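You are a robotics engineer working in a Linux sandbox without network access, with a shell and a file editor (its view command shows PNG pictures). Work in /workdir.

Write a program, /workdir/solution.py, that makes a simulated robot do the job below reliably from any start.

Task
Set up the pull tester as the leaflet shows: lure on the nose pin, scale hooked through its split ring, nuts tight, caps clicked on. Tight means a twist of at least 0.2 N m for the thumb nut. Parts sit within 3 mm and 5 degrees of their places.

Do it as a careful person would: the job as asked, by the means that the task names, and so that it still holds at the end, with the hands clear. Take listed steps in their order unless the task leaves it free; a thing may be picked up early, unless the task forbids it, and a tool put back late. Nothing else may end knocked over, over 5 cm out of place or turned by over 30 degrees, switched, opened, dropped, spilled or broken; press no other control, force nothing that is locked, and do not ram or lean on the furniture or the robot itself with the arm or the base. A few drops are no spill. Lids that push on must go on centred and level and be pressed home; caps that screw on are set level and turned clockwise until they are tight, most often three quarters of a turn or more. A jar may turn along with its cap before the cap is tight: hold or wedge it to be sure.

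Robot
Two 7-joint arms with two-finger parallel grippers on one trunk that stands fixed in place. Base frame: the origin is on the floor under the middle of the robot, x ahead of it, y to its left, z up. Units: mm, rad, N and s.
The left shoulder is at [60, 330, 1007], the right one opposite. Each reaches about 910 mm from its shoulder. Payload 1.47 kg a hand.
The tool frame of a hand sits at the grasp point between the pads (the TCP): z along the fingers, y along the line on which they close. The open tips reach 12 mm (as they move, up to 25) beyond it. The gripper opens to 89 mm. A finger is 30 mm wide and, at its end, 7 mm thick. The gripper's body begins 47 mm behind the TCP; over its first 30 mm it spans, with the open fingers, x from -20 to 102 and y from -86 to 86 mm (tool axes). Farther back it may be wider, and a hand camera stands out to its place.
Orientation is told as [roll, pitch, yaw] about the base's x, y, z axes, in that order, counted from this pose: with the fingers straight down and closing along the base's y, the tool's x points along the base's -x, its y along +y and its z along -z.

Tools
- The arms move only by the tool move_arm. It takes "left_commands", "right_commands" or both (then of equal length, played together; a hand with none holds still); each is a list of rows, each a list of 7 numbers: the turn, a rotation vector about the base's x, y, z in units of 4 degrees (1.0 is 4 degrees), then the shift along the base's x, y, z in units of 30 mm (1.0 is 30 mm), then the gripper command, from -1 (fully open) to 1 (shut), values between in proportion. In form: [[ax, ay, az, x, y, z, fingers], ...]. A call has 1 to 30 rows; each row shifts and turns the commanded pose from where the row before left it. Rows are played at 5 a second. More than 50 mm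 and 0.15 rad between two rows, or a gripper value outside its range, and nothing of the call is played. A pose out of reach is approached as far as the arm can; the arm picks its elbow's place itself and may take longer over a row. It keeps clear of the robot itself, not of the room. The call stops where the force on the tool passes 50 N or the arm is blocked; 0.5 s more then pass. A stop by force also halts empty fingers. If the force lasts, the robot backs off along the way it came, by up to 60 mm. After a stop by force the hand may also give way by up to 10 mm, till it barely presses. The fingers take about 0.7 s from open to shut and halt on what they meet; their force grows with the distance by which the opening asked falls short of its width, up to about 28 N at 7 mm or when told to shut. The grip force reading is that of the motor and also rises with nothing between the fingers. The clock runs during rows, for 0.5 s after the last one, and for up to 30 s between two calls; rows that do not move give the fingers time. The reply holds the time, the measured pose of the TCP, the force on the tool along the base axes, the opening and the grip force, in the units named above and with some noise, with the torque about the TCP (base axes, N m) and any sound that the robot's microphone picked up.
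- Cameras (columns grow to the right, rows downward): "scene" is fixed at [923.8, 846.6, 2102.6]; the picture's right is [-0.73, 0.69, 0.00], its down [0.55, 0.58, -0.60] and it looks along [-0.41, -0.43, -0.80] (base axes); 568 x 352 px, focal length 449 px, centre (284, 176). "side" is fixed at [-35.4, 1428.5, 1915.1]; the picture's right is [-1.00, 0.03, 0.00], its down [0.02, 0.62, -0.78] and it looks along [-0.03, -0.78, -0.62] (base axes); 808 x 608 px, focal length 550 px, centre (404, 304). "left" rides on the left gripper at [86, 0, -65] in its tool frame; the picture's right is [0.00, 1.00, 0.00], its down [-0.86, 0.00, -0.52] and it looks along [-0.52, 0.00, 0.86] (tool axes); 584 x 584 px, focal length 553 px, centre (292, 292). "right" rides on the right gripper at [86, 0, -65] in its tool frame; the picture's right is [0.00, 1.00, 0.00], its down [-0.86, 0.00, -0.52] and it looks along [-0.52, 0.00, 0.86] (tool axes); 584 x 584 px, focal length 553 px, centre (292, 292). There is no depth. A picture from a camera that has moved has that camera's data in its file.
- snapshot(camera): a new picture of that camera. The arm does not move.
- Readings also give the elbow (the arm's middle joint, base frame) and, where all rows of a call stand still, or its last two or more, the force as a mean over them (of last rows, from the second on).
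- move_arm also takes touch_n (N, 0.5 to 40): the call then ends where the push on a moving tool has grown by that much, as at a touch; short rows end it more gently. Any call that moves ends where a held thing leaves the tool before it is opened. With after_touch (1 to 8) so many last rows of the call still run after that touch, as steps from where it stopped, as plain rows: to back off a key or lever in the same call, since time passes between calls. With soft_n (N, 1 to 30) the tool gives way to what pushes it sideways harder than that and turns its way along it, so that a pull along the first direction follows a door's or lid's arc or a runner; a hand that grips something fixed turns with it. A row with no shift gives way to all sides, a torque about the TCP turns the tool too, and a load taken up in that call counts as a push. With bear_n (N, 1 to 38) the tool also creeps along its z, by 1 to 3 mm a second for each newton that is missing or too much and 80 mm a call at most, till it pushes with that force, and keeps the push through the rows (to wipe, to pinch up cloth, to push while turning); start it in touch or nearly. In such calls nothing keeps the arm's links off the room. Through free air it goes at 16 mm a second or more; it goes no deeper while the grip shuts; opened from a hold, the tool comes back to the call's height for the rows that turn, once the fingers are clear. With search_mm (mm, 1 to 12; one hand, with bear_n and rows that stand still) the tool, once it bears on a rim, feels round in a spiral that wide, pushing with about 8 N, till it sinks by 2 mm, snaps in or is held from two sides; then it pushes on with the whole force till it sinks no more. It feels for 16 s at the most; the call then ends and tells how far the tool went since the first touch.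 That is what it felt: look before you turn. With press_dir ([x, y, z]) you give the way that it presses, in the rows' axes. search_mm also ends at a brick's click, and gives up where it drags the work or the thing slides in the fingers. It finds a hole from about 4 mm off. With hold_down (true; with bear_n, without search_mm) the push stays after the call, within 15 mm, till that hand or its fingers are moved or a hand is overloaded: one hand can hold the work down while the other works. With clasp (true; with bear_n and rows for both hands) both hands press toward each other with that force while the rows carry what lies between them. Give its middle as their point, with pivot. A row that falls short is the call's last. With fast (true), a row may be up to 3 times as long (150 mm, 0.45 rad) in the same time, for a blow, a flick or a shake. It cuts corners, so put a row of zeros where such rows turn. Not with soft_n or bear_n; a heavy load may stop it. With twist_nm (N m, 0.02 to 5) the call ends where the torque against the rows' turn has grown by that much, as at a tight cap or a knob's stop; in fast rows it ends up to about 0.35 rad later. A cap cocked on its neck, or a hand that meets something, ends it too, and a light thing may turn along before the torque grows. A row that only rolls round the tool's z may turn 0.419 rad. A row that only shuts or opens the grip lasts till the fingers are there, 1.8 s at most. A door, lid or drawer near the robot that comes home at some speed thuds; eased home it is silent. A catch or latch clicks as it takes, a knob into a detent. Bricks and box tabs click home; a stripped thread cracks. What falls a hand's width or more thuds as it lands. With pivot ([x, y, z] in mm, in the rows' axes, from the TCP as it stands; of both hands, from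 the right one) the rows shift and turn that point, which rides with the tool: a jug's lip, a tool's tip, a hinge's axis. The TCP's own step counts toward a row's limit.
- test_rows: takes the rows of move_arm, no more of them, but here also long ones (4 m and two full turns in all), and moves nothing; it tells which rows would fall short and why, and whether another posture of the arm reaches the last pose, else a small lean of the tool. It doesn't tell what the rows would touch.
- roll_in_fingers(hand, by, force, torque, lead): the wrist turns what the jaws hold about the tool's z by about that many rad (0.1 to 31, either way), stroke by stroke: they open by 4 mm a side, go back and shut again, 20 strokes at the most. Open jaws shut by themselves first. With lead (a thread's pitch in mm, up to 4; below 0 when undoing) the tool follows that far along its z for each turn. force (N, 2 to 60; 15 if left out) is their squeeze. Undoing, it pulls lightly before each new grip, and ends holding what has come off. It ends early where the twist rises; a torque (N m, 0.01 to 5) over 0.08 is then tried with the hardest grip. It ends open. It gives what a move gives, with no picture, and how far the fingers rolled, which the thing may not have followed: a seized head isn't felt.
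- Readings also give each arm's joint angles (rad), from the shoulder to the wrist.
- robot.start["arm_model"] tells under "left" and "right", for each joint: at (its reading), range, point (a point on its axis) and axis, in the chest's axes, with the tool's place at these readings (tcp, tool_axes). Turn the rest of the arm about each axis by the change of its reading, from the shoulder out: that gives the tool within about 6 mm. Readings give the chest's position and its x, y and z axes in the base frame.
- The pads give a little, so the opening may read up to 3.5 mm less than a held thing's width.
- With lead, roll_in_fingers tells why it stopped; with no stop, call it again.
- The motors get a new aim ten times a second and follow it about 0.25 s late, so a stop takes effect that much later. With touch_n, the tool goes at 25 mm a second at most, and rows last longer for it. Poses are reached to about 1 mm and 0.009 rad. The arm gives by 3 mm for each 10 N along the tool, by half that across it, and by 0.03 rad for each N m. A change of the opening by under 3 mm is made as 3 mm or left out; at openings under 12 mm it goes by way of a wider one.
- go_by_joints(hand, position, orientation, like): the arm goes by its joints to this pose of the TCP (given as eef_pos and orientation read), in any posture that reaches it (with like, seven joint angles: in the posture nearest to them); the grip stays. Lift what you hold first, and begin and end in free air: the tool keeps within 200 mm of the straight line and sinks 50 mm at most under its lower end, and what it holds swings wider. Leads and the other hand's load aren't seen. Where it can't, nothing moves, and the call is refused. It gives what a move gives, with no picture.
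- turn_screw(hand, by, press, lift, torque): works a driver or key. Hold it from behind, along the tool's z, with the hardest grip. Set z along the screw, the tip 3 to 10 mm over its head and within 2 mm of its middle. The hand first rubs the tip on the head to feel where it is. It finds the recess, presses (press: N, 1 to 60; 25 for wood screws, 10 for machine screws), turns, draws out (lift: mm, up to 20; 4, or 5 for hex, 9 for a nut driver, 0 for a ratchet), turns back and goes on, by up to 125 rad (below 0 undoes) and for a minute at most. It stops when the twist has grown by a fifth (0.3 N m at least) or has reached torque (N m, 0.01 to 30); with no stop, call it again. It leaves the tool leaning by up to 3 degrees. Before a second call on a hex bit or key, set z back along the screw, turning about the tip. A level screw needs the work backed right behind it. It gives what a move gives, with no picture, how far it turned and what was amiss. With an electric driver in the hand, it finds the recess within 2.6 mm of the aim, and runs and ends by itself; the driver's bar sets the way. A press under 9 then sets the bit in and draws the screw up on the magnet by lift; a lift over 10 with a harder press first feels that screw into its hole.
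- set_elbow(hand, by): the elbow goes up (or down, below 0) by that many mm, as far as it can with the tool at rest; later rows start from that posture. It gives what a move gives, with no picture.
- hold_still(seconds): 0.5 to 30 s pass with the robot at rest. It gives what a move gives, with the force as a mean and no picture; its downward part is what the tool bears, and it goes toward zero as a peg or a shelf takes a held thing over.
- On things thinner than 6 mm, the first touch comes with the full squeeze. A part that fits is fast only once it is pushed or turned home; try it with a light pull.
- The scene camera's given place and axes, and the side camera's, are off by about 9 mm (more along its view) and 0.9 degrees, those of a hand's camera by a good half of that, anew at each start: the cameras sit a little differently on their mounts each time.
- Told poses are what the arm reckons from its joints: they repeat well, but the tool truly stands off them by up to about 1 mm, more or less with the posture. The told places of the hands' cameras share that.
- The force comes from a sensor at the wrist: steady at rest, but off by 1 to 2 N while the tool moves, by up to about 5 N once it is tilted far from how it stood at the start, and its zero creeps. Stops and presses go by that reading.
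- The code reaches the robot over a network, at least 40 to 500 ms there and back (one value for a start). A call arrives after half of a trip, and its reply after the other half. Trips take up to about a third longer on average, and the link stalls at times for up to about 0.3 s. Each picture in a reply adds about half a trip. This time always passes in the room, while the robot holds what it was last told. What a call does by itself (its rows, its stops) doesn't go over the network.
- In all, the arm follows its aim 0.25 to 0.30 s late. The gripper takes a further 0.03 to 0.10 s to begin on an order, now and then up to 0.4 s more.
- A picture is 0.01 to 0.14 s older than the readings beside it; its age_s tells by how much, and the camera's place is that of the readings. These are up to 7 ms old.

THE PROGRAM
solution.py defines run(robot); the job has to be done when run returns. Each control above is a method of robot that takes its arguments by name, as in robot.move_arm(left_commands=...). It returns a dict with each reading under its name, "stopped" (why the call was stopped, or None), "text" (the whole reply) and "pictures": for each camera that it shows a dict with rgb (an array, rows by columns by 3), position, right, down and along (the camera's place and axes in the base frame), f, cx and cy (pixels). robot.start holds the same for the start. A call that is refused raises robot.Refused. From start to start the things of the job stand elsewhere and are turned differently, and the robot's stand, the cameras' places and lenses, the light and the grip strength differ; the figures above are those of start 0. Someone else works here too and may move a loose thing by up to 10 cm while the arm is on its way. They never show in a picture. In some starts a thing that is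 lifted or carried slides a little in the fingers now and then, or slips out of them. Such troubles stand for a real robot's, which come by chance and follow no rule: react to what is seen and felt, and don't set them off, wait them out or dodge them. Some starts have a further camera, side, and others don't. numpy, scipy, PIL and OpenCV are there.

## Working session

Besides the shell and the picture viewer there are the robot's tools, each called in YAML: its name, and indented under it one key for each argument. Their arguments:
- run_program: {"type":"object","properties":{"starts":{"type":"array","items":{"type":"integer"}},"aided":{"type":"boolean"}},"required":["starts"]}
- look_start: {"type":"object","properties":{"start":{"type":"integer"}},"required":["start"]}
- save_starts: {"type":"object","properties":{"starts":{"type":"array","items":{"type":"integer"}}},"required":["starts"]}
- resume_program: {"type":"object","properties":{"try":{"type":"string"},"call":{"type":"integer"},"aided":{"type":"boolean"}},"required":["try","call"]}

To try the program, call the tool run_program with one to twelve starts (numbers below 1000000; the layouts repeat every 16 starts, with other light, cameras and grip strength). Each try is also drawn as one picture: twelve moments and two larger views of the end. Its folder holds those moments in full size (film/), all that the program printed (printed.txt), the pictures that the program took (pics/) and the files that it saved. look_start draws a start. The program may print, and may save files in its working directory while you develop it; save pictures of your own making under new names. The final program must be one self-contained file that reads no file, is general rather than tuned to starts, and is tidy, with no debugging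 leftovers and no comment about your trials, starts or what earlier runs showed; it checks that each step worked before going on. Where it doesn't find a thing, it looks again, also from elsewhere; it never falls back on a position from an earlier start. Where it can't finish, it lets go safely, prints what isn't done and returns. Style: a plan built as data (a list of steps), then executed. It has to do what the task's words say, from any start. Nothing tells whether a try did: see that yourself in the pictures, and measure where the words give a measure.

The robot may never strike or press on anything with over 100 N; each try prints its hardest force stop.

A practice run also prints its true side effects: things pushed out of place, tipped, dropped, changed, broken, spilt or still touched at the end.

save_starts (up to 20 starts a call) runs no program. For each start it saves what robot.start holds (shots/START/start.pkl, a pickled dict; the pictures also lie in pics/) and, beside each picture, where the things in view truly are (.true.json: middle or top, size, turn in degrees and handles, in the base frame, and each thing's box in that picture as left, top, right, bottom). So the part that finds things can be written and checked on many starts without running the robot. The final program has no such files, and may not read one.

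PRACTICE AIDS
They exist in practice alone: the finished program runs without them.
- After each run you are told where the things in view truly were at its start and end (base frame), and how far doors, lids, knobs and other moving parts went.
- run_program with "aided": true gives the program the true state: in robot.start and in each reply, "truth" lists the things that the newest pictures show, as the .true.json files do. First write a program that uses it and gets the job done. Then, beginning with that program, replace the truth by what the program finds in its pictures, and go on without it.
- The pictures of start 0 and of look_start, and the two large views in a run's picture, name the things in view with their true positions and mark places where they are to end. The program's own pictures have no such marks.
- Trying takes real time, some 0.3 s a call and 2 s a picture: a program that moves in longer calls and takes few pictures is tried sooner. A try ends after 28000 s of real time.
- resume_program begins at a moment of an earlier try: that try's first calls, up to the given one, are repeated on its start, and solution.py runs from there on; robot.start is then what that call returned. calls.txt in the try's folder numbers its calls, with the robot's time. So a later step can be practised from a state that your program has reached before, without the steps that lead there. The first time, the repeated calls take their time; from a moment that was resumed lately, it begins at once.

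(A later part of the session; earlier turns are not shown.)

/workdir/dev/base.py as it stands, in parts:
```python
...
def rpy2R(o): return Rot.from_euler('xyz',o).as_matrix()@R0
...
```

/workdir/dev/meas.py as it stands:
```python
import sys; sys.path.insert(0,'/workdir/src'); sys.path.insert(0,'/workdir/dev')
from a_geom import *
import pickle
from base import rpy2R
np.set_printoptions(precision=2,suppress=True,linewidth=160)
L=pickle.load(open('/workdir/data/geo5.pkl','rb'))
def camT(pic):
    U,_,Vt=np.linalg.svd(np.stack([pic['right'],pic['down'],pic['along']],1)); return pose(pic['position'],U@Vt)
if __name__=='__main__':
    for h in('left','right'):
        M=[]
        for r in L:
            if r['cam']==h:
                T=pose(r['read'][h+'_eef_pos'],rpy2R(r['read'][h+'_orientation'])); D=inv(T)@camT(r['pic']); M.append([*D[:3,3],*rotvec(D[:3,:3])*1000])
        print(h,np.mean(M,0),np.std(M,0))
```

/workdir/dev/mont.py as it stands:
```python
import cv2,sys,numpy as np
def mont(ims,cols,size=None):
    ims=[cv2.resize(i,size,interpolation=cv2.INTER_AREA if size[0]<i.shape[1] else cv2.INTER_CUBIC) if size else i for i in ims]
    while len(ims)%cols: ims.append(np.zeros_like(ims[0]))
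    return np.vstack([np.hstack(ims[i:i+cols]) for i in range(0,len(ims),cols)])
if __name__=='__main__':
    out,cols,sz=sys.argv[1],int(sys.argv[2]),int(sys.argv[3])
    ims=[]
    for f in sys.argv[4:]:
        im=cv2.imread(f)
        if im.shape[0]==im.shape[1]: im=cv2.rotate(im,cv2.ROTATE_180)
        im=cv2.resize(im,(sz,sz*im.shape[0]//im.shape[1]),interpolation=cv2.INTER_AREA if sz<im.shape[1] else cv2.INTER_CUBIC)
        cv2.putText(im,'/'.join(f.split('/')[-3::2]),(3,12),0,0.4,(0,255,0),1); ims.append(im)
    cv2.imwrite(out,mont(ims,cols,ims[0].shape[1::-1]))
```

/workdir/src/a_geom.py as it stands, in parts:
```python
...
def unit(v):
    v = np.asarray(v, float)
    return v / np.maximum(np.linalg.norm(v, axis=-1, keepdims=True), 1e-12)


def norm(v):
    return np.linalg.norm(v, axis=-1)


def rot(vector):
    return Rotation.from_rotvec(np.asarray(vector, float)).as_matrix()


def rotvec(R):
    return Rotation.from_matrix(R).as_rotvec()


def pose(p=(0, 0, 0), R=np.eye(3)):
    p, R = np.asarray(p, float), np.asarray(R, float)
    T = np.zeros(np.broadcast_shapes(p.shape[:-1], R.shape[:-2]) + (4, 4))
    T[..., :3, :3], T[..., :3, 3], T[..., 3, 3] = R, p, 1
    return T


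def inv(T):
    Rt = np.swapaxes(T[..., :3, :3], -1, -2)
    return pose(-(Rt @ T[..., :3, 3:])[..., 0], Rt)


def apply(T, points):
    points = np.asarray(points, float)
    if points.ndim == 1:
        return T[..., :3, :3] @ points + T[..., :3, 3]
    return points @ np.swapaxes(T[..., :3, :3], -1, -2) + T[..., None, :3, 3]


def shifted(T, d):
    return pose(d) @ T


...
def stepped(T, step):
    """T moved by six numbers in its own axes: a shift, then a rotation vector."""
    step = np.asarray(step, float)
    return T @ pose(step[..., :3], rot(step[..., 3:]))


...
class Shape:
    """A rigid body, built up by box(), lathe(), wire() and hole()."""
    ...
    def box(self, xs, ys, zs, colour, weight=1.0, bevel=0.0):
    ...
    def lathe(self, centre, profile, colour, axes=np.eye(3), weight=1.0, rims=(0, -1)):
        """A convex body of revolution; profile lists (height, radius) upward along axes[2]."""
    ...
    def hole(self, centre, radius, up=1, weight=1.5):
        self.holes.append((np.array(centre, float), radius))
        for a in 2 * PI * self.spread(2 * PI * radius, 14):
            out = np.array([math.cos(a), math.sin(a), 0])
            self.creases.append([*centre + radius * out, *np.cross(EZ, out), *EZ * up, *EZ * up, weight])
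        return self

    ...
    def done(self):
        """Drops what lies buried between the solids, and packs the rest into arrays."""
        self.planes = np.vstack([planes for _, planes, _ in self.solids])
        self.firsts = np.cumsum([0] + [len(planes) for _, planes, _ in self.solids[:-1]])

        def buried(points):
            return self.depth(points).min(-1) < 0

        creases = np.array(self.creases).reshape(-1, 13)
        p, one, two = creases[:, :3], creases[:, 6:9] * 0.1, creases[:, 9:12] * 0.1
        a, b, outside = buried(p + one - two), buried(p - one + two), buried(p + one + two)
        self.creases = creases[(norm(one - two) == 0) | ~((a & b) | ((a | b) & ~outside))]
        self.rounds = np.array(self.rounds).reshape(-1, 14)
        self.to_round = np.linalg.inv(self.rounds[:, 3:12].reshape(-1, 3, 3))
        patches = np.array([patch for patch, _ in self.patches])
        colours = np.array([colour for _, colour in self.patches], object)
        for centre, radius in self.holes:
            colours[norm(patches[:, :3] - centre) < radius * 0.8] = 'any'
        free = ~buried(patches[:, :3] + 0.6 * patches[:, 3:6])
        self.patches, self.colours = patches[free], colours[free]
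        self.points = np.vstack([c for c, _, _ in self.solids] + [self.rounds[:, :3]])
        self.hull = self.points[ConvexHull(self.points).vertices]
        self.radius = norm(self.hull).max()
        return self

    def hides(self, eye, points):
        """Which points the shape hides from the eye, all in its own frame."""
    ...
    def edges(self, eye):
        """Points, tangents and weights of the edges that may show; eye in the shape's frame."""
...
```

```bash
cd /workdir; cat > dev/fit0.py <<'E'
from meas import *
class View:
    def __init__(s,rec):
        pic=rec['pic']; s.hand=rec['cam']; s.told=camT(pic); s.f=pic['f']; s.c=np.array([pic['cx'],pic['cy']])-0.5
        s.rgb=pic['rgb']; s.img=cv2.GaussianBlur(s.rgb.astype(np.float32),(0,0),0.7); s.own=np.zeros(6); s.rec=rec
    @property
    def T(s): return stepped(stepped(s.told,MOUNT[s.hand]),s.own)
    def project(s,X,T=None):
        P=apply(inv(s.T if T is None else T),X); xy=P[...,:2]/np.maximum(P[...,2:],1)
        i=INTR[s.hand]
        return xy*(1+i[1]*(xy**2).sum(-1,keepdims=True))*s.f*(1+i[0])+s.c+i[2:4],P[...,2]
    def ray(s,uv):
        T=s.T; return T[:3,3],T[:3,:3]@np.array([*((np.array(uv)-s.c)/s.f),1])
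MOUNT={'left':np.zeros(6),'right':np.zeros(6)}
INTR={'left':np.zeros(5),'right':np.zeros(5)}
def sample(img,uv):
    sh=uv.shape[:-1]; m=uv.reshape(sh[0],-1,2).astype(np.float32)
    return cv2.remap(img,m,None,cv2.INTER_CUBIC,borderMode=cv2.BORDER_REPLICATE).reshape(sh+(-1,))
def measure(v,shape,T,others,reach):
    C=v.T; eye=C[:3,3]; p,t,w=shape.edges(apply(inv(T),eye))
    X=apply(T,p); uv,z=v.project(X)
    idx=np.flatnonzero((w>0)&(z>30)&(z<420)&(uv>4+reach).all(1)&(uv<579-reach).all(1)&~((uv[:,1]>385)&((uv[:,0]<120)|(uv[:,0]>470))))
    for s2,T2 in others:
        if len(idx)==0: return None
        idx=idx[~s2.hides(apply(inv(T2),eye),apply(inv(T2),X[idx]))]
    if len(idx)<5: return None
    X,uv=X[idx],uv[idx]; tt=unit(v.project(X+0.1*t[idx]@T[:3,:3].T)[0]-uv); n=tt[:,::-1]*[1,-1]
    ks=np.arange(-reach-1,reach+1.1,0.5)
    pr=sample(v.img,uv[:,None,None]+n[:,None,None]*ks[None,:,None,None]+tt[:,None,None]*np.array([-1.5,0,1.5])[None,None,:,None]).mean(2)
    d=pr[:,2:]-pr[:,:-2]; g=norm(d); ks=ks[1:-1]
    peak=(g[:,1:-1]>g[:,:-2])&(g[:,1:-1]>=g[:,2:])
    st=np.where(peak,g[:,1:-1],0); top=np.argsort(-st,1)[:,:4]; r=np.arange(len(idx))[:,None]
    a,b,c=g[r,top],g[r,top+1],g[r,top+2]
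    off=ks[top+1]+0.25*(a-c)/np.minimum(a-2*b+c,-1e-6)
    s=st[r,top]; s=s/(s+12)*(s>2.5)
    return dict(idx=idx,uv=uv,n=n,off=off,s=s,w=w[idx],sign=np.sign(d[r,top+1].sum(-1)))
def solve(views,bodies,free,reach,sig,iters=3,verbose=False):
    """bodies: name->dict(make,par,T,dof); free: set of 'mount','intr','own'"""
    shapes={k:b['make'](**b['par']) for k,b in bodies.items()}
    allb=[(shapes[k],b['T']) for k,b in bodies.items()]
    ms=[(v,k,measure(v,shapes[k],b['T'],allb,reach)) for v in views for k,b in bodies.items() if b.get('use',True)]
    ms=[m for m in ms if m[2]]
    for it in range(iters):
        cols={}; N=0; prior=[]; cur=[]
        def add(key,sd,val):
            nonlocal N
            cols[key]=slice(N,N+len(sd)); N+=len(sd); prior.extend(sd); cur.extend(val)
        for h in MOUNT:
            add(('m',h),[8]*3+[.02]*3 if 'mount' in free else [1e-6]*6,MOUNT[h]*('mount' in free))
            add(('i',h),([.02,.05,3,3] if 'intr' in free else [1e-8]*4)+[1],INTR[h]*[*[('intr' in free)]*4,1])
        for v in views: add(id(v),[.35]*3+[.001]*3 if 'own' in free else [1e-7]*6,v.own*('own' in free))
        var={}
        for k,b in bodies.items():
            shapes[k]=b['make'](**b['par'])
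            add(('T',k),[(5 if i<3 else .1) if i in b['dof'] else 1e-7 for i in range(6)],[0]*6)
            add(('p',k),[1.]*len(b['free']),[0]*len(b['free']))
            var[k]=[]
            for q in b['free']:
                for e in(0.002,-0.002):
                    s2=b['make'](**{**b['par'],q:b['par'][q]+e})
                    if s2.creases.shape==shapes[k].creases.shape and s2.rounds.shape==shapes[k].rounds.shape: break
                else: s2=shapes[k]
                var[k].append((s2,e))
        H=np.diag(1/np.array(prior)**2); G=-H@np.array(cur,float); st={}
        for v,k,m in ms:
            b=bodies[k]; T=b['T']; C=v.T; eye=apply(inv(T),C[:3,3])
            pp=shapes[k].edges(eye)[0]
            if it==0: m['np']=len(pp)
            if len(pp)!=m['np']: continue
            p=pp[m['idx']]; X=apply(T,p); uv,z=v.project(X); n=m['n']
            r=m['off']+INTR[v.hand][4]*m['sign']-((uv-m['uv'])*n).sum(1)[:,None]
            like=m['s']*np.exp(-r**2/2/sig**2); pw=like/(like.sum(1,keepdims=True)+0.08)
            w=(pw*m['s']).sum(1)*m['w']; res=(pw*r).sum(1)/np.maximum(pw.sum(1),1e-9); sg=(pw*m['sign']).sum(1)/np.maximum(pw.sum(1),1e-9)
            P=apply(inv(C),X); xy=P[:,:2]/P[:,2:]; gc=np.c_[n,-(n*xy).sum(1)]*v.f/P[:,2:]; gp=gc@C[:3,:3].T@T[:3,:3]
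            Jc=-np.c_[gc,np.cross(P,gc)]; nx=(n*xy).sum(1)*v.f
            Js=[((s2.edges(eye)[0][m['idx']]-p)*gp).sum(1)/e for s2,e in var[k]]
            J=np.c_[Jc,nx,nx*(xy**2).sum(1),n,-sg,Jc,gp,np.cross(p,gp),np.array(Js).T.reshape(len(p),-1)]
            ii=np.r_[cols['m',v.hand],cols['i',v.hand],cols[id(v)],cols['T',k],cols['p',k]]
            w=w/max(sig,1)**2
            H[np.ix_(ii,ii)]+=J.T@(J*w[:,None]); G[ii]+=J.T@(w*res)
            a=st.setdefault(k,np.zeros(3)); a+=[(w*res**2).sum(),w.sum(),len(w)]
        S=1/np.sqrt(np.diag(H)); Ci=np.linalg.inv(H*S*S[:,None])*S*S[:,None]; x=Ci@G
        for h in MOUNT: MOUNT[h]+=x[cols['m',h]]; INTR[h]+=x[cols['i',h]]
        for v in views: v.own+=x[cols[id(v)]]
        for k,b in bodies.items():
            b['T']=stepped(b['T'],x[cols['T',k]]); b['sd']=np.sqrt(np.diag(Ci))[cols['p',k]]
            for q,dx in zip(b['free'],x[cols['p',k]]): b['par'][q]+=dx
    if verbose:
        print('mount',{h:np.r_[m[:3],m[3:]*1000] for h,m in MOUNT.items()},'intr',{h:i*[1000,1000,1,1,1] for h,i in INTR.items()})
        for k,b in bodies.items():
            if k in st: print(k,b['T'][:3,3],np.degrees(rotvec(b['T'][:3,:3])),'rms %.2f sup %.2f'%((st[k][0]/st[k][1])**.5,st[k][1]/st[k][2]),' '.join('%s=%.2f'%(q,b['par'][q]) for q in b['free']))
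def draw(v,bodies,center=None,half=100,zoom=3,pts=True,gamma=0.7):
    im=v.rgb[...,::-1]; im=(255*(im/255.)**gamma).astype(np.uint8)
    c=np.array([291.5,291.5]) if center is None else v.project(np.array(center,float))[0]
    M=np.array([[-zoom,0,zoom*(half+c[0])],[0,-zoom,zoom*(half+c[1])]],float)
    out=cv2.warpAffine(im,M,(int(2*half*zoom),)*2,flags=cv2.INTER_CUBIC)
    allb=[(b['make'](**b['par']),b['T']) for b in bodies.values()]
    for s,T in allb if pts else []:
        m=measure(v,s,T,allb,2)
        if m:
            for uv in m['uv']@M[:,:2].T+M[:,2]: cv2.circle(out,tuple((uv*16).astype(int)),12,(0,255,0),-1,cv2.LINE_AA,4)
    return out
def ortho(v,z,xr,yr,ppm=4):
    xs=np.arange(xr[1],xr[0],-1/ppm); ys=np.arange(yr[1],yr[0],-1/ppm)
    X=np.stack([*np.meshgrid(xs,ys,indexing='ij'),np.full((len(xs),len(ys)),z)],-1)
    out=sample(v.rgb,v.project(X)[0])[...,::-1].copy(); out=(255*(out/255.)**0.7).astype(np.uint8)
    for x in range(int(xr[0]),int(xr[1]),10): cv2.line(out,(0,int((xr[1]-x)*ppm)),(8,int((xr[1]-x)*ppm)),(0,255,0)); cv2.putText(out,str(x),(9,int((xr[1]-x)*ppm)+3),0,.3,(0,255,0))
    for y in range(int(yr[0]),int(yr[1]),10): cv2.line(out,(int((yr[1]-y)*ppm),0),(int((yr[1]-y)*ppm),8),(0,255,0)); cv2.putText(out,str(y),(int((yr[1]-y)*ppm)-10,18),0,.3,(0,255,0))
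    return out
def body(make,par,p,R=np.eye(3),dof=(),free=None): return dict(make=make,par=dict(par),T=pose(p,R),dof=dof,free=list(par) if free is None else free)
E
cat > dev/g1.py <<'E'
from fit0 import *
from mont import mont
V=[View(r) for r in L]
def cradle(a,b,h,hx,hr,lx0,lx1,ly,lh):
    s=Shape().box((-a,a),(-b,b),(0,h),'white')
    for i in(-1,1):
        s.hole((i*hx,0,h),hr)
        for j in(-1,1): s.box((i*lx0,i*lx1),(j*ly,j*b),(h,lh),'white')
    return s.done()
def bridge(a,b,h,g,gh,hx,hr):
    s=Shape().box((-g,g),(-b,b),(gh,h),'o')
    for i in(-1,1): s.box((i*g,i*a),(-b,b),(0,h),'o').hole((i*hx,0,h),hr)
    return s.done()
def plate(a,b,h): return Shape(4).box((-a,a),(-b,b),(-h,0),'b').done()
B=dict(cradle=body(cradle,dict(a=44,b=28,h=12,hx=32,hr=3.3,lx0=15.5,lx1=18.5,ly=16,lh=17),(705,375,750),free=[]),
 bridge=body(bridge,dict(a=43,b=11,h=26.5,g=21,gh=17,hx=32,hr=3.5),(690,306,750),free=[]),
 bed=body(plate,dict(a=50,b=180,h=12),(705,93,762),free=[]),
 board=body(plate,dict(a=120,b=350,h=10),(645,70,750),free=[]))
if __name__=='__main__':
    for reach,sig in[(30,12),(25,8),(15,5),(10,3),(6,2)]: solve(V,B,{'mount'},reach,sig,3,reach==6)
    for k in B: B[k]['free']=list(B[k]['par'])
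    for reach,sig in[(6,2),(4,1),(3,.7)]: solve(V,B,{'mount','own'},reach,sig,3,reach==3)
    solve(V,B,{'mount','own','intr'},3,.7,4,True)
    print(np.array([np.r_[v.own[:3],v.own[3:]*1000] for v in V]).std(0))
    pickle.dump((MOUNT,INTR,[v.own for v in V],{k:(b['par'],b['T']) for k,b in B.items()}),open('/workdir/data/g1.pkl','wb'))
    cv2.imwrite('/workdir/pics/m.png',mont([draw(V[i],B,None,292,1) for i in(1,39)],2))
E
cd dev; time python3 g1.py
```

```text
mount {'left': array([-6.05,  3.81,  9.3 , -1.27, -2.11, -1.77]), 'right': array([ 2.28, -3.85, -4.7 ,  9.01,  3.43,  6.02])} intr {'left': array([-0.  ,  0.  , -0.  ,  0.  ,  0.13]), 'right': array([-0.  ,  0.  , -0.  ,  0.  ,  2.38])}
cradle [705. 375. 750.] [-0. -0. -0.] rms 1.06 sup 0.17 
bridge [690. 306. 750.] [-0. -0. -0.] rms 1.21 sup 0.15 
bed [705.  93. 762.] [ 0.  0. -0.] rms 1.44 sup 0.10 
board [645.  70. 750.] [-0.  0. -0.] rms 1.49 sup 0.10 
mount {'left': array([-6.  ,  3.27,  9.86, -4.1 , -2.45, -3.13]), 'right': array([ 0.2 ,  1.27, -0.69,  4.83, -0.99,  2.95])} intr {'left': array([-0.  ,  0.  , -0.  ,  0.  ,  0.25]), 'right': array([-0.  ,  0.  , -0.  ,  0.  , -0.18])}
cradle [705. 375. 750.] [ 0. -0. -0.] rms 0.38 sup 0.67 a=43.97 b=27.91 h=11.64 hx=32.04 hr=3.33 lx0=15.76 lx1=19.09 ly=15.90 lh=16.92
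bridge [690. 306. 750.] [-0. -0. -0.] rms 0.28 sup 0.62 a=42.87 b=10.89 h=26.21 g=21.19 gh=18.60 hx=32.02 hr=3.40
board [645.  70. 750.] [-0.  0. -0.] rms 0.51 sup 0.27 a=119.54 b=349.40 h=9.16
mount {'left': array([-5.91,  3.48, 10.02, -3.54, -2.63, -2.92]), 'right': array([-0.12,  3.32, -2.62,  3.73, -0.27,  3.53])} intr {'left': array([-0.18, -0.55, -0.05,  0.51,  0.16]), 'right': array([ 4.92,  2.67, -0.42,  5.66,  0.12])}
cradle [705. 375. 750.] [ 0. -0. -0.] rms 0.36 sup 0.67 a=44.00 b=27.95 h=11.49 hx=32.02 hr=3.30 lx0=15.92 lx1=19.08 ly=15.91 lh=16.73
bridge [690. 306. 750.] [-0. -0. -0.] rms 0.32 sup 0.62 a=42.90 b=10.92 h=25.97 g=21.12 gh=18.35 hx=32.03 hr=3.38
bed [705.  93. 762.] [ 0. -0. -0.] rms 0.62 sup 0.26 a=50.25 b=178.93 h=11.87
board [645.  70. 750.] [-0.  0. -0.] rms 0.52 sup 0.28 a=119.47 b=349.37 h=9.11
[0.24 0.3  0.31 0.64 0.48 0.52]
real	0m25.786s
user	0m26.651s
sys	0m2.460s
```

View /workdir/pics/m.png

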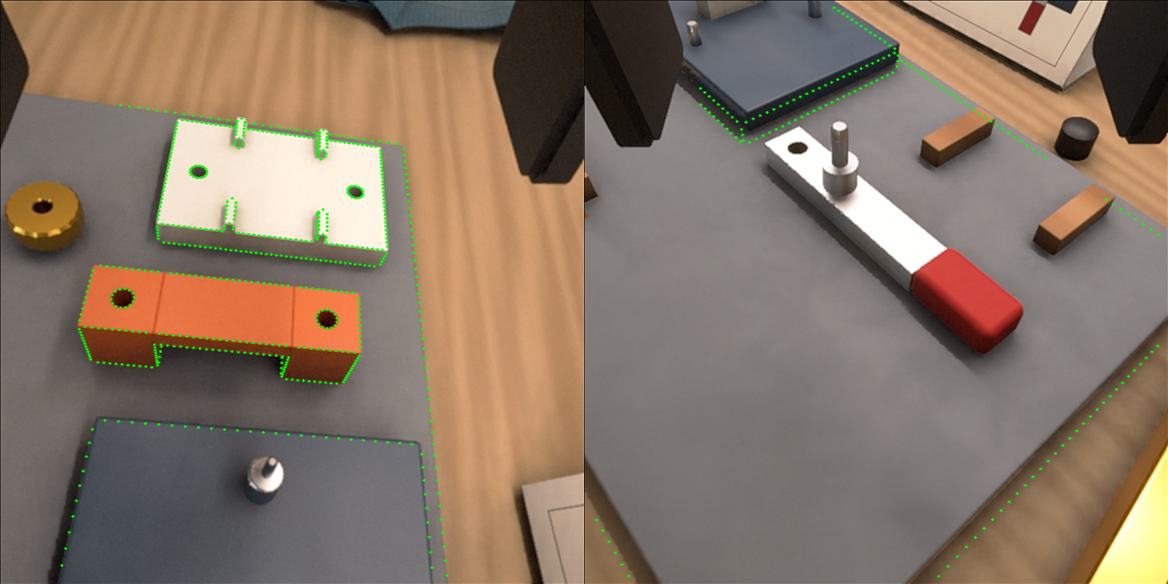

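```bash
cd /workdir/dev; cat > g2.py <<'E'
from g1 import *
m,i,o,b=pickle.load(open('/workdir/data/g1.pkl','rb')); MOUNT.update(m); MOUNT['right']=np.zeros(6)
for v,oo in zip(V,o): v.own=oo*(v.hand=='left')
a=ortho(V[19],762,(640,770),(110,280),4); b=ortho(V[24],762,(640,770),(-10,160),4)
c=ortho(V[34],762,(640,770),(-100,70),4); d=ortho(V[15],762,(640,770),(-100,70),4)
cv2.imwrite('/workdir/pics/m.png',mont([a,b,c,draw(V[22],{},(695,90,770),130,680/260)[80:600,:680]],2))
for i in (19,24,34): print(V[i].T[:3,3])
E
python3 g2.py
```

```text
[581.69 149.74 923.35]
[702.77 223.77 932.43]
[623.5 103.7 938.9]
```

View /workdir/pics/m.png

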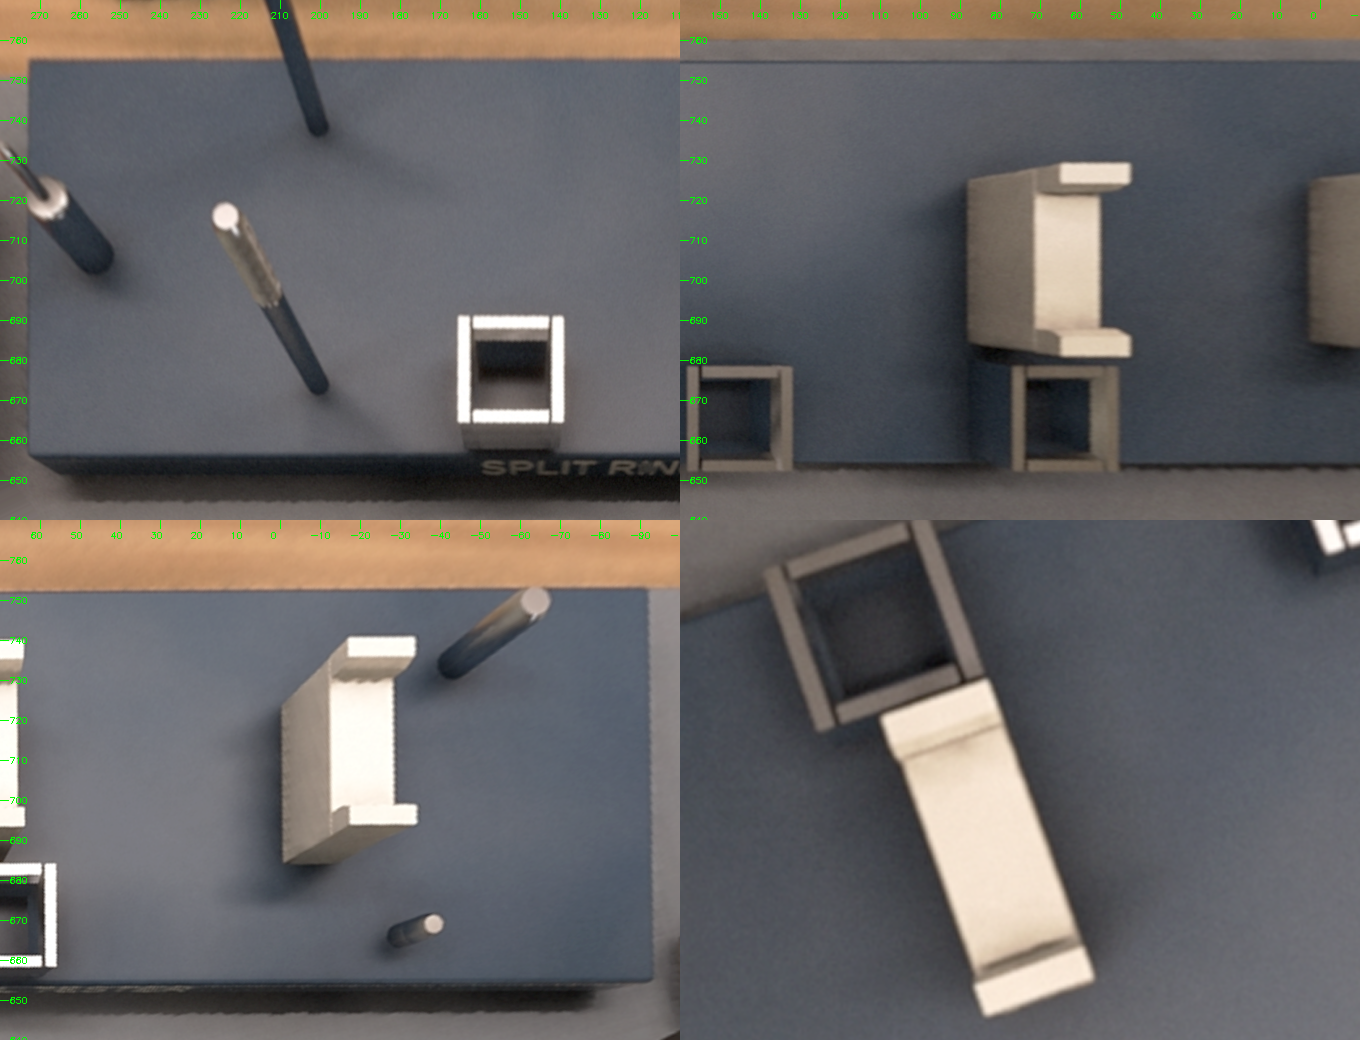

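```bash
cd /workdir/dev; python3 - <<'E'
s=open('../src/a_geom.py').read()
s=s.replace("""        self.creases = creases[(norm(one - two) == 0) | ~((a & b) | ((a | b) & ~outside))]
""","""        creases[outside, 12] *= 0.1
        self.creases = creases[(norm(one - two) == 0) | ~((a & b) | ((a | b) & ~outside))]
""")
open('../src/a_geom.py','w').write(s)
s=open('fit0.py').read()
s=s.replace("    s=st[r,top]; s=s/(s+12)*(s>2.5)\n","    s=st[r,top]; s=s/(s+12)*(s>2.5)\n    w=w.copy(); w[idx[(X[:,2]<741.5)|((X[:,2]<751.5)&(X[:,2]>748.5)&(shape.radius<300))]]*=0.03\n")
open('fit0.py','w').write(s)
E
cat > g3.py <<'E'
from g1 import *
def bed(a,b,h,sy,sx,sr,sr2,sh,st,ny,nr,nh,nr2,nh2,kx,k1,k2,ko,ki,kh,d1,d2,dw,da,di,dh,dh2,px,py,pr,ph,qx,qy,qr,qh):
    s=Shape().box((-a,a),(-b,b),(-h,0),'blue',0.3)
    for i in(-1,1):
        s.lathe((i*sx,sy,0),[(0,sr),(st,sr)],'steel',rims=()).lathe((i*sx,sy,0),[(st,sr2),(sh-1,sr2),(sh,sr2-0.8)],'steel',rims=(-1,))
    s.lathe((0,ny,0),[(0,nr),(nh,nr)],'steel').lathe((0,ny,0),[(nh,nr2),(nh2,nr2)],'steel')
    for y in(k1,k2):
        for i in(-1,1):
            s.box((kx-ko,kx+ko),(y+i*ki,y+i*ko),(0,kh),'steel').box((kx+i*ki,kx+i*ko),(y-ki,y+ki),(0,kh),'steel')
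    for y in(d1,d2):
        s.box((-da,da),(y-dw,y+dw),(0,dh),'white')
        for i in(-1,1): s.box((i*di,i*da),(y-dw,y+dw),(dh,dh2),'white')
    s.lathe((px,py,0),[(0,pr),(ph,pr)],'steel').lathe((qx,qy,0),[(0,qr),(qh,qr)],'steel')
    return s.done()
def board(a,b,h,x,y1,y2,l,w,hh,gx,gy,gi,go,gl,gh):
    s=Shape(3).box((-a,a),(-b,b),(-h,0),'grey',0.3)
    for y in(y1,y2): s.box((x-l,x+l),(y-w,y+w),(0,hh),'wood')
    for i in(-1,1): s.box((gx+i*gi,gx+i*go),(gy-gl,gy+gl),(0,gh),'wood')
    return s.done()
def post(a,h,gw,gd,g0):
    s=Shape().box((-a,a),(gd,a),(0,h),'black').box((-gw,gw),(-a,gd),(0,g0),'black')
    for i in(-1,1): s.box((i*gw,i*a),(-a,gd),(0,h),'black')
    return s.done()
def guard(a,b,h): return Shape().box((-a,a),(-b,b),(0,h),'amber').done()
def nut(r,r2,h0,h,hr,c): return Shape().lathe((0,0,0),[(0,r2),(h0,r2)],'brass').lathe((0,0,0),[(h0,r-c),(h0+c,r),(h-c,r),(h,r-c)],'brass',rims=(0,-1)).hole((0,0,h),hr).done()
def cap(r,h1,h): return Shape().lathe((0,0,0),[(0,r),(h1,r),(h1*.3+h*.7,r*.55),(h,r*.1)],'black',rims=(0,1)).done()
def lever(x0,x1,x2,b,z0,h,gb,gh,bev,hr,px,r1,h1,r2,h2):
    s=Shape().box((x1,x0),(-b,b),(z0,h),'steel').box((x2,x1),(-gb,gb),(0,gh),'red',bevel=bev).hole((0,0,h),hr)
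    return s.lathe((px,0,0),[(h,r1),(h1,r1)],'steel').lathe((px,0,0),[(h1,r2),(h2,r2)],'steel').done()
B['bed']=body(bed,dict(a=50,b=180,h=12,sy=107.5,sx=32,sr=2.5,sr2=3,sh=52,st=30,ny=163,nr=4.5,nh=17,nr2=1.5,nh2=29,kx=-36,k1=59,k2=-15,ko=12,ki=9,kh=14,d1=-12,d2=-97,dw=7,da=20.5,di=15.5,dh=20,dh2=28,px=30,py=-132,pr=3.5,ph=28,qx=-38,qy=-119,qr=2.5,qh=14),(705,93,762),free=[])
B['board']=body(board,dict(a=120,b=350,h=10,x=85,y1=-225,y2=-295,l=20,w=6,hh=12,gx=-75,gy=-125,gi=3,go=11,gl=25,gh=12),(645,70,750),free=[])
Z=lambda d: rot([0,0,np.radians(d)])
B['post']=body(post,dict(a=8,h=60,gw=3,gd=-1,g0=10),(575,90,750),free=[])
B['guard']=body(guard,dict(a=2,b=34.5,h=62),(570,-55,750),free=[])
B['nut']=body(nut,dict(r=12.5,r2=6,h0=3,h=14,hr=3,c=1),(621,347,750),dof=(0,1),free=[])
B['cap']=body(cap,dict(r=9.5,h1=14.5,h=16),(489,-91,740),dof=(0,1),free=[])
B['lever']=body(lever,dict(x0=12,x1=-87,x2=-125,b=9,z0=1,h=11,gb=11,gh=14,bev=3,hr=4,px=-30,r1=6,h1=24,r2=3,h2=42),(660,-176+56.5,750),Z(90),free=[])
def save(n): pickle.dump((MOUNT,INTR,[v.own for v in V],{k:(b['par'],b['T']) for k,b in B.items()}),open(f'/workdir/data/{n}.pkl','wb'))
def load(n):
    m,i,o,bb=pickle.load(open(f'/workdir/data/{n}.pkl','rb')); MOUNT.update(m)
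    for v,oo in zip(V,o): v.own=oo
    for k in bb: B[k]['par'].update({q:x for q,x in bb[k][0].items() if q in B[k]['par']}); B[k]['T']=bb[k][1]
if __name__=='__main__':
    m,i,o,b=pickle.load(open('/workdir/data/g1.pkl','rb')); MOUNT['left']=m['left']; MOUNT['right']=np.array([0,0,0,0,0,0.])
    for reach,sig in[(30,12),(25,8),(20,6),(15,4),(10,3)]: solve(V,B,{'mount'},reach,sig,3,reach==10)
    for k in B: B[k]['free']=list(B[k]['par'])
    for reach,sig in[(10,3),(6,2),(6,1.5),(4,1),(3,.7)]: solve(V,B,{'mount','own'},reach,sig,2,reach==3)
    print(np.array([np.r_[v.own[:3],v.own[3:]*1000] for v in V]).std(0))
    save('g3')
    cv2.imwrite('/workdir/pics/m.png',mont([draw(V[i],B,c,110,2) for i,c in[(19,(690,225,780)),(34,(705,-20,775)),(39,(660,-176,765)),(10,(621,347,757)),(50,(540,-70,770)),(27,(575,90,780))]],3))
E
time python3 g3.py
```

```text
mount {'left': array([-6.34,  3.54,  9.45, -2.53, -0.62, -1.49]), 'right': array([ 2.08, -4.32, -4.3 ,  3.34,  3.7 , 15.28])} intr {'left': array([-0.,  0., -0.,  0., -0.]), 'right': array([-0.  , -0.  , -0.  ,  0.  ,  0.62])}
cradle [705. 375. 750.] [-0. -0. -0.] rms 1.29 sup 0.06 
bridge [690. 306. 750.] [-0. -0. -0.] rms 1.28 sup 0.06 
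bed [705.  93. 762.] [ 0. -0. -0.] rms 1.82 sup 0.03 
board [645.  70. 750.] [ 0.  0. -0.] rms 2.04 sup 0.02 
post [575.  90. 750.] [-0. -0.  0.] rms 1.65 sup 0.05 
guard [570. -55. 750.] [-0. -0. -0.] rms 2.75 sup 0.05 
nut [620.49 347.34 750.  ] [-0. -0.  0.] rms 1.42 sup 0.08 
cap [487.12 -89.47 740.  ] [-0.  0.  0.] rms 1.43 sup 0.04 
lever [ 660.  -119.5  750. ] [-0. -0. 90.] rms 2.10 sup 0.05 
mount {'left': array([-6.  ,  3.17, 10.16, -3.27, -2.4 , -3.12]), 'right': array([ 2.12, -5.87, -3.8 ,  0.51,  4.35,  7.42])} intr {'left': array([-0.  , -0.  , -0.  ,  0.  ,  0.26]), 'right': array([-0.  , -0.  , -0.  ,  0.  ,  0.03])}
bridge [690. 306. 750.] [-0. -0. -0.] rms 0.30 sup 0.57 a=42.88 b=10.89 h=25.84 g=21.23 gh=18.23 hx=32.03 hr=3.41
board [645.  70. 750.] [-0.  0. -0.] rms 0.66 sup 0.14 a=119.52 b=348.79 h=9.54 x=83.67 y1=-224.48 y2=-294.03 l=19.53 w=5.70 hh=10.15 gx=-75.23 gy=-124.88 gi=3.42 go=10.56 gl=25.04 gh=11.15
post [575.  90. 750.] [-0. -0.  0.] rms 0.49 sup 0.37 a=7.92 h=59.23 gw=2.47 gd=-1.69 g0=12.90
guard [570. -55. 750.] [-0. -0. -0.] rms 0.52 sup 0.44 a=1.65 b=34.29 h=60.86
nut [620.95 347.04 750.  ] [-0. -0.  0.] rms 0.45 sup 0.63 r=12.85 r2=6.00 h0=3.33 h=13.43 hr=3.35 c=1.01
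cap [488.9  -90.72 740.  ] [-0. -0.  0.] rms 0.36 sup 0.41 r=9.50 h1=12.79 h=17.02
[0.49 0.45 0.32 0.63 0.66 0.34]
real	2m42.681s
user	3m59.916s
sys	0m10.467s
```

View /workdir/pics/m.png

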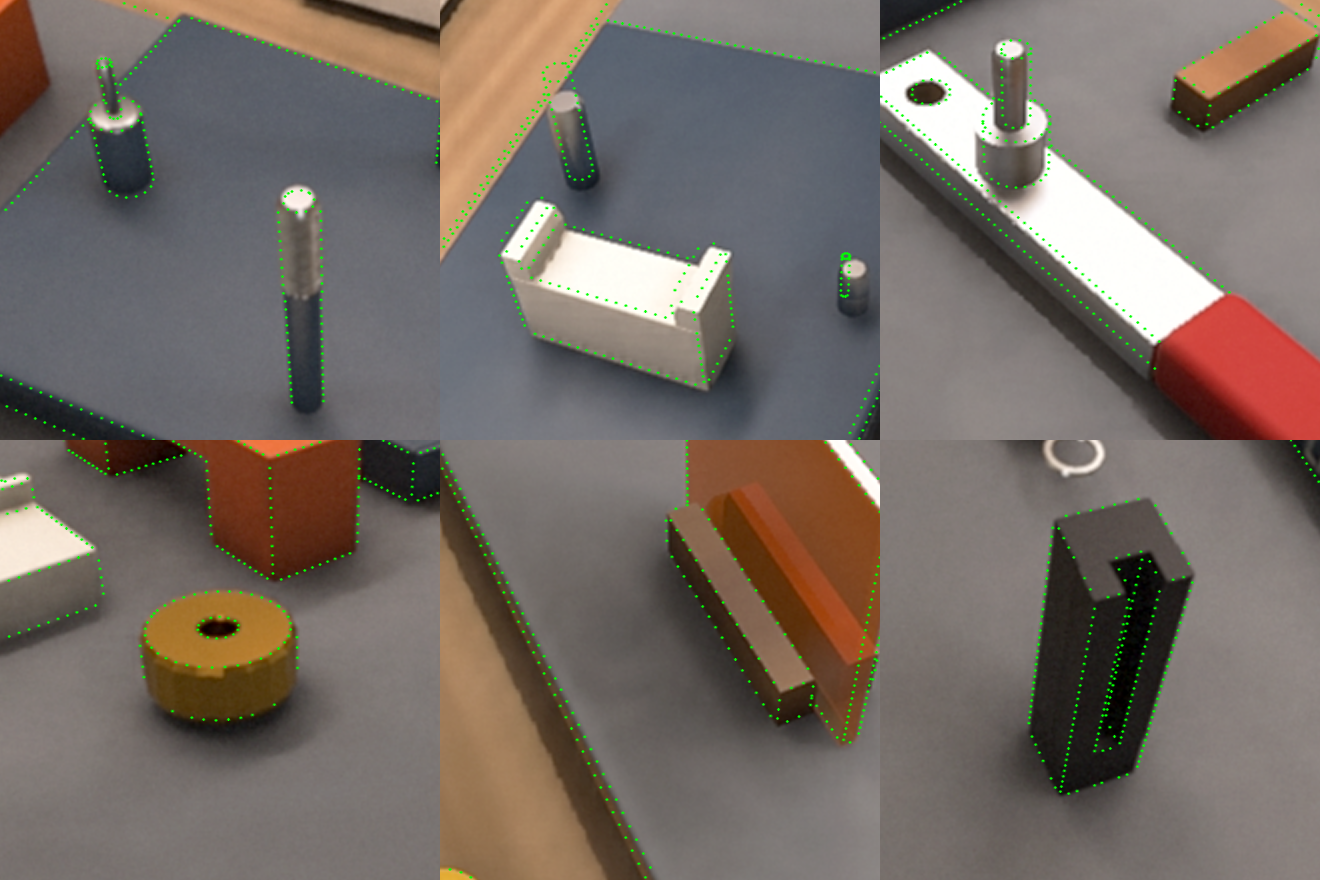

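```bash
cd /workdir/dev; python3 - <<'E'
s=open('fit0.py').read()
s=s.replace("    def T(s): return stepped(stepped(s.told,MOUNT[s.hand]),s.own)","    def T(s): return stepped(stepped(shifted(s.told,ARM[s.hand]),MOUNT[s.hand]),s.own)")
s=s.replace("INTR={","ARM={'left':np.zeros(3),'right':np.zeros(3)}\nINTR={")
s=s.replace("            add(('i',h)","            add(('a',h),[1 if 'own' in free else 1e-6]*3,ARM[h]*('own' in free))\n            add(('i',h)")
s=s.replace("J=np.c_[Jc,nx,","J=np.c_[Jc,-gc@C[:3,:3].T,nx,").replace("ii=np.r_[cols['m',v.hand],","ii=np.r_[cols['m',v.hand],cols['a',v.hand],")
s=s.replace("INTR[h]+=x[cols['i',h]]","INTR[h]+=x[cols['i',h]]; ARM[h]+=x[cols['a',h]]").replace("print('mount',","print('arm',ARM,'mount',")
s=s.replace("            if len(pp)!=m['np']: continue","            if len(pp)!=m['np']: raise SystemExit('count')")
s=s.replace("    for it in range(iters):\n        cols={}","    for it in range(1 if any(b['free'] for b in bodies.values()) else iters):\n        cols={}")
s=s.replace("    for s2,T2 in others:\n        if len(idx)==0: return None\n","    for s2,T2 in others:\n        if len(idx)==0: return None\n        if norm(T2[:3,3]-T[:3,3])>s2.radius+shape.radius+60: continue\n")
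open('fit0.py','w').write(s)
s=open('g3.py').read()
s=s.replace("pickle.dump((MOUNT,INTR,","pickle.dump((MOUNT,ARM,").replace("MOUNT.update(m)\n    for v","MOUNT.update(m); ARM.update({h:x for h,x in i.items() if len(x)==3})\n    for v")
open('g3.py','w').write(s)
E
cat > g4.py <<'E'
from g3 import *
P0={k:dict(b['par']) for k,b in B.items()}
load('g3')
for k in('bed','lever','board'): B[k]['par']=P0[k]
B['bed']['par'].update(ph=22,qh=10,qy=-120,px=30,py=-133)
B['lever']['par'].update(b=10,h=12,z0=0.01)
B['board']['par'].update(hh=11.5)
for v in V: v.own*=0
B['post']['par']['h']=60; B['guard']['par']['h']=62; B['cradle']['par']['lh']=17; B['nut']['par']['h']=14
fixed={'post':['h'],'guard':['h'],'cradle':['lh'],'nut':['h','r2'],'board':['h','a','b'],'lever':['z0','x0'],'bed':['h']}
for i in range(2): solve(V,B,{'mount','own'},6,2,3)
B['lever']['dof']=(0,1)
for k in B: B[k]['free']=[q for q in B[k]['par'] if q not in fixed.get(k,[])]
for reach,sig in[(10,3),(10,3),(6,2),(6,2),(6,1.5),(4,1),(4,1),(4,1),(4,.8),(3,.7)]: solve(V,B,{'mount','own'},reach,sig,2,reach==3)
print(np.array([np.r_[v.own[:3],v.own[3:]*1000] for v in V]).std(0))
save('g4')
cv2.imwrite('/workdir/pics/m.png',mont([draw(V[i],B,c,110,2) for i,c in[(21,(690,225,780)),(34,(705,-20,775)),(41,(660,-176,765)),(24,(690,90,767)),(54,(489,-91,748)),(36,(735,-40,775))]],3))
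E
export OMP_NUM_THREADS=1; time python3 g4.py
```

```text
arm {'left': array([ 0.37, -0.37, -0.23]), 'right': array([ 1.71, -1.5 , -0.06])} mount {'left': array([-6.01,  3.75,  9.55, -1.84, -2.4 , -3.28]), 'right': array([ 2.51, -5.71, -5.9 ,  0.6 ,  3.48,  6.61])} intr {'left': array([-0.  ,  0.  ,  0.  ,  0.  ,  0.14]), 'right': array([ 0.  , -0.  ,  0.  , -0.  , -0.02])}
cradle [705. 375. 750.] [ 0.  0. -0.] rms 0.32 sup 0.57 a=44.03 b=27.99 h=11.67 hx=32.02 hr=3.29 lx0=16.04 lx1=19.09 ly=15.86
bridge [690. 306. 750.] [-0. -0. -0.] rms 0.34 sup 0.56 a=42.91 b=10.91 h=26.12 g=21.18 gh=18.47 hx=32.04 hr=3.37
bed [705.  93. 762.] [0. 0. 0.] rms 0.50 sup 0.28 a=50.12 b=179.07 sy=107.11 sx=32.03 sr=2.72 sr2=2.89 sh=51.56 st=30.00 ny=162.51 nr=4.66 nh=18.09 nr2=1.17 nh2=30.40 kx=-36.03 k1=59.10 k2=-14.84 ko=11.98 ki=9.38 kh=14.58 d1=-9.83 d2=-93.80 dw=7.03 da=20.09 di=15.95 dh=20.23 dh2=26.48 px=30.11 py=-129.95 pr=3.75 ph=22.86 qx=-37.45 qy=-117.83 qr=1.45 qh=10.51
board [645.  70. 750.] [-0.  0. -0.] rms 0.52 sup 0.19 x=85.35 y1=-225.28 y2=-295.44 l=19.70 w=5.75 hh=10.51 gx=-75.14 gy=-125.09 gi=3.49 go=10.55 gl=25.13 gh=11.89
post [575.  90. 750.] [ 0. -0.  0.] rms 0.48 sup 0.39 a=7.90 gw=2.55 gd=-1.71 g0=14.28
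guard [570. -55. 750.] [-0. -0.  0.] rms 0.48 sup 0.48 a=1.71 b=34.36
nut [620.85 347.1  750.  ] [-0. -0.  0.] rms 0.46 sup 0.62 r=12.84 h0=3.80 hr=3.38 c=0.97
cap [488.6  -91.17 740.  ] [ 0. -0.  0.] rms 0.26 sup 0.42 r=9.56 h1=13.71 h=18.32
lever [ 660.21 -120.34  750.  ] [-0. -0. 90.] rms 0.49 sup 0.43 x1=-85.55 x2=-124.12 b=9.85 h=11.49 gb=10.32 gh=14.62 bev=0.31 hr=4.47 px=-30.02 r1=7.45 h1=23.88 r2=3.40 h2=41.06
[0.29 0.21 0.29 0.89 0.74 1.06]
real	2m24.278s
user	2m17.513s
sys	0m6.632s
```

View /workdir/pics/m.png

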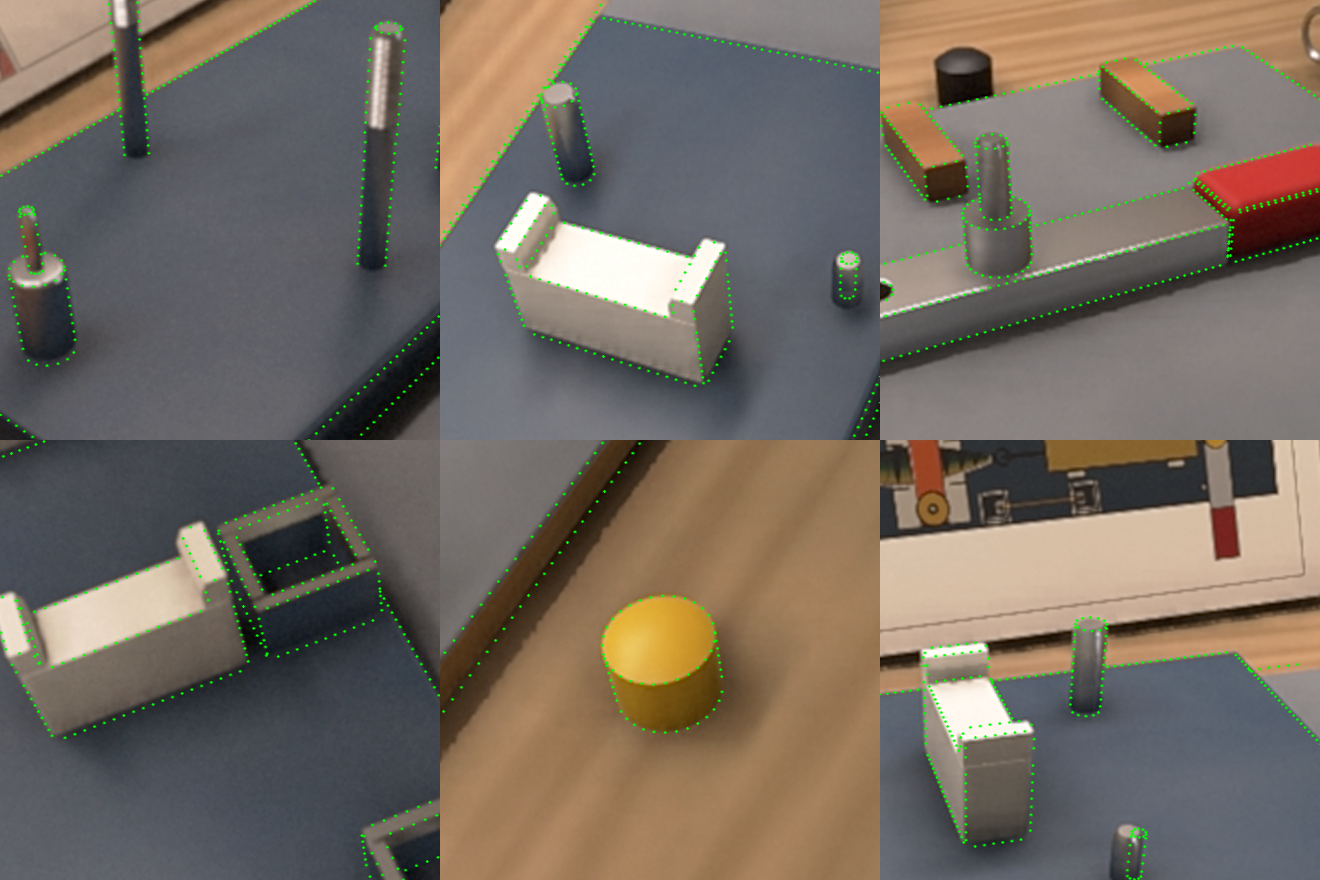

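```bash
cd /workdir/dev; cat > g5.py <<'E'
from g3 import *
load('g4')
for k in B: B[k]['free']=[]
for h in('left','right'):
    A=[];Bq=[]
    Ms=[inv(pose(v.rec['read'][h+'_eef_pos'],rpy2R(v.rec['read'][h+'_orientation'])))@v.told for v in V if v.hand==h]
    M=pose([86.3,0,-65],Rotation.from_matrix(np.array(Ms)[:,:3,:3]).mean().as_matrix()); print(M)
    for v in V:
        if v.hand==h:
            C=pose(v.rec['read'][h+'_eef_pos'],rpy2R(v.rec['read'][h+'_orientation']))@M
            tr=v.T@inv(stepped(np.eye(4),MOUNT[h]))
            A.append(np.r_[C[:3,3]-v.told[:3,3],1000*rotvec(C[:3,:3]@v.told[:3,:3].T)]); Bq.append(np.r_[tr[:3,3]-v.told[:3,3],1000*rotvec(tr[:3,:3]@v.told[:3,:3].T)])
    A=np.array(A);Bq=np.array(Bq)
    print(h,A.mean(0),Bq.mean(0),A.std(0),Bq.std(0),np.array([np.corrcoef(A[:,i],Bq[:,i])[0,1] for i in range(6)]))
E
python3 g5.py
```

```text
[[  0.    -0.86  -0.52  86.3 ]
 [  1.     0.    -0.     0.  ]
 [  0.    -0.52   0.86 -65.  ]
 [  0.     0.     0.     1.  ]]
left [ 0.13 -0.02  0.    0.97 -0.71  0.21] [ 0.37 -0.38 -0.23  0.81  0.31  0.09] [0.25 0.32 0.27 0.63 0.74 1.47] [0.15 0.17 0.26 0.66 0.8  0.56] [ 0.23  0.38 -0.04  0.16  0.18  0.4 ]
[[ -0.    -0.86  -0.52  86.3 ]
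 [  1.    -0.    -0.     0.  ]
 [  0.    -0.52   0.86 -65.  ]
 [  0.     0.     0.     1.  ]]
right [ 0.82 -0.64  0.49  0.72 -0.91  0.1 ] [ 1.72 -1.51 -0.06 -0.22 -0.08 -0.03] [0.23 0.29 0.16 0.65 0.54 1.28] [0.25 0.44 0.28 0.87 0.7  1.23] [ 0.26 -0.15  0.2  -0.27  0.05  0.24]
```

```bash
cd /workdir/dev; cat > g6.py <<'E'
from g3 import *
load('g4')
a=ortho(V[11],759,(570,630),(130,290),5); b=ortho(V[13],759,(570,630),(130,290),5)
c=cv2.rotate(ortho(V[42],754,(560,780),(-345,-275),4),cv2.ROTATE_90_CLOCKWISE); d=cv2.rotate(ortho(V[42],768,(560,780),(-345,-275),4),cv2.ROTATE_90_CLOCKWISE)
pad=lambda i: cv2.copyMakeBorder(i,0,0,0,880-i.shape[1],0)
cv2.imwrite('/workdir/pics/m.png',np.vstack([pad(a),pad(b),c,d])); print(V[42].T[:3,3])
E
python3 g6.py
```

```text
[ 722.32 -311.64  984.75]
```

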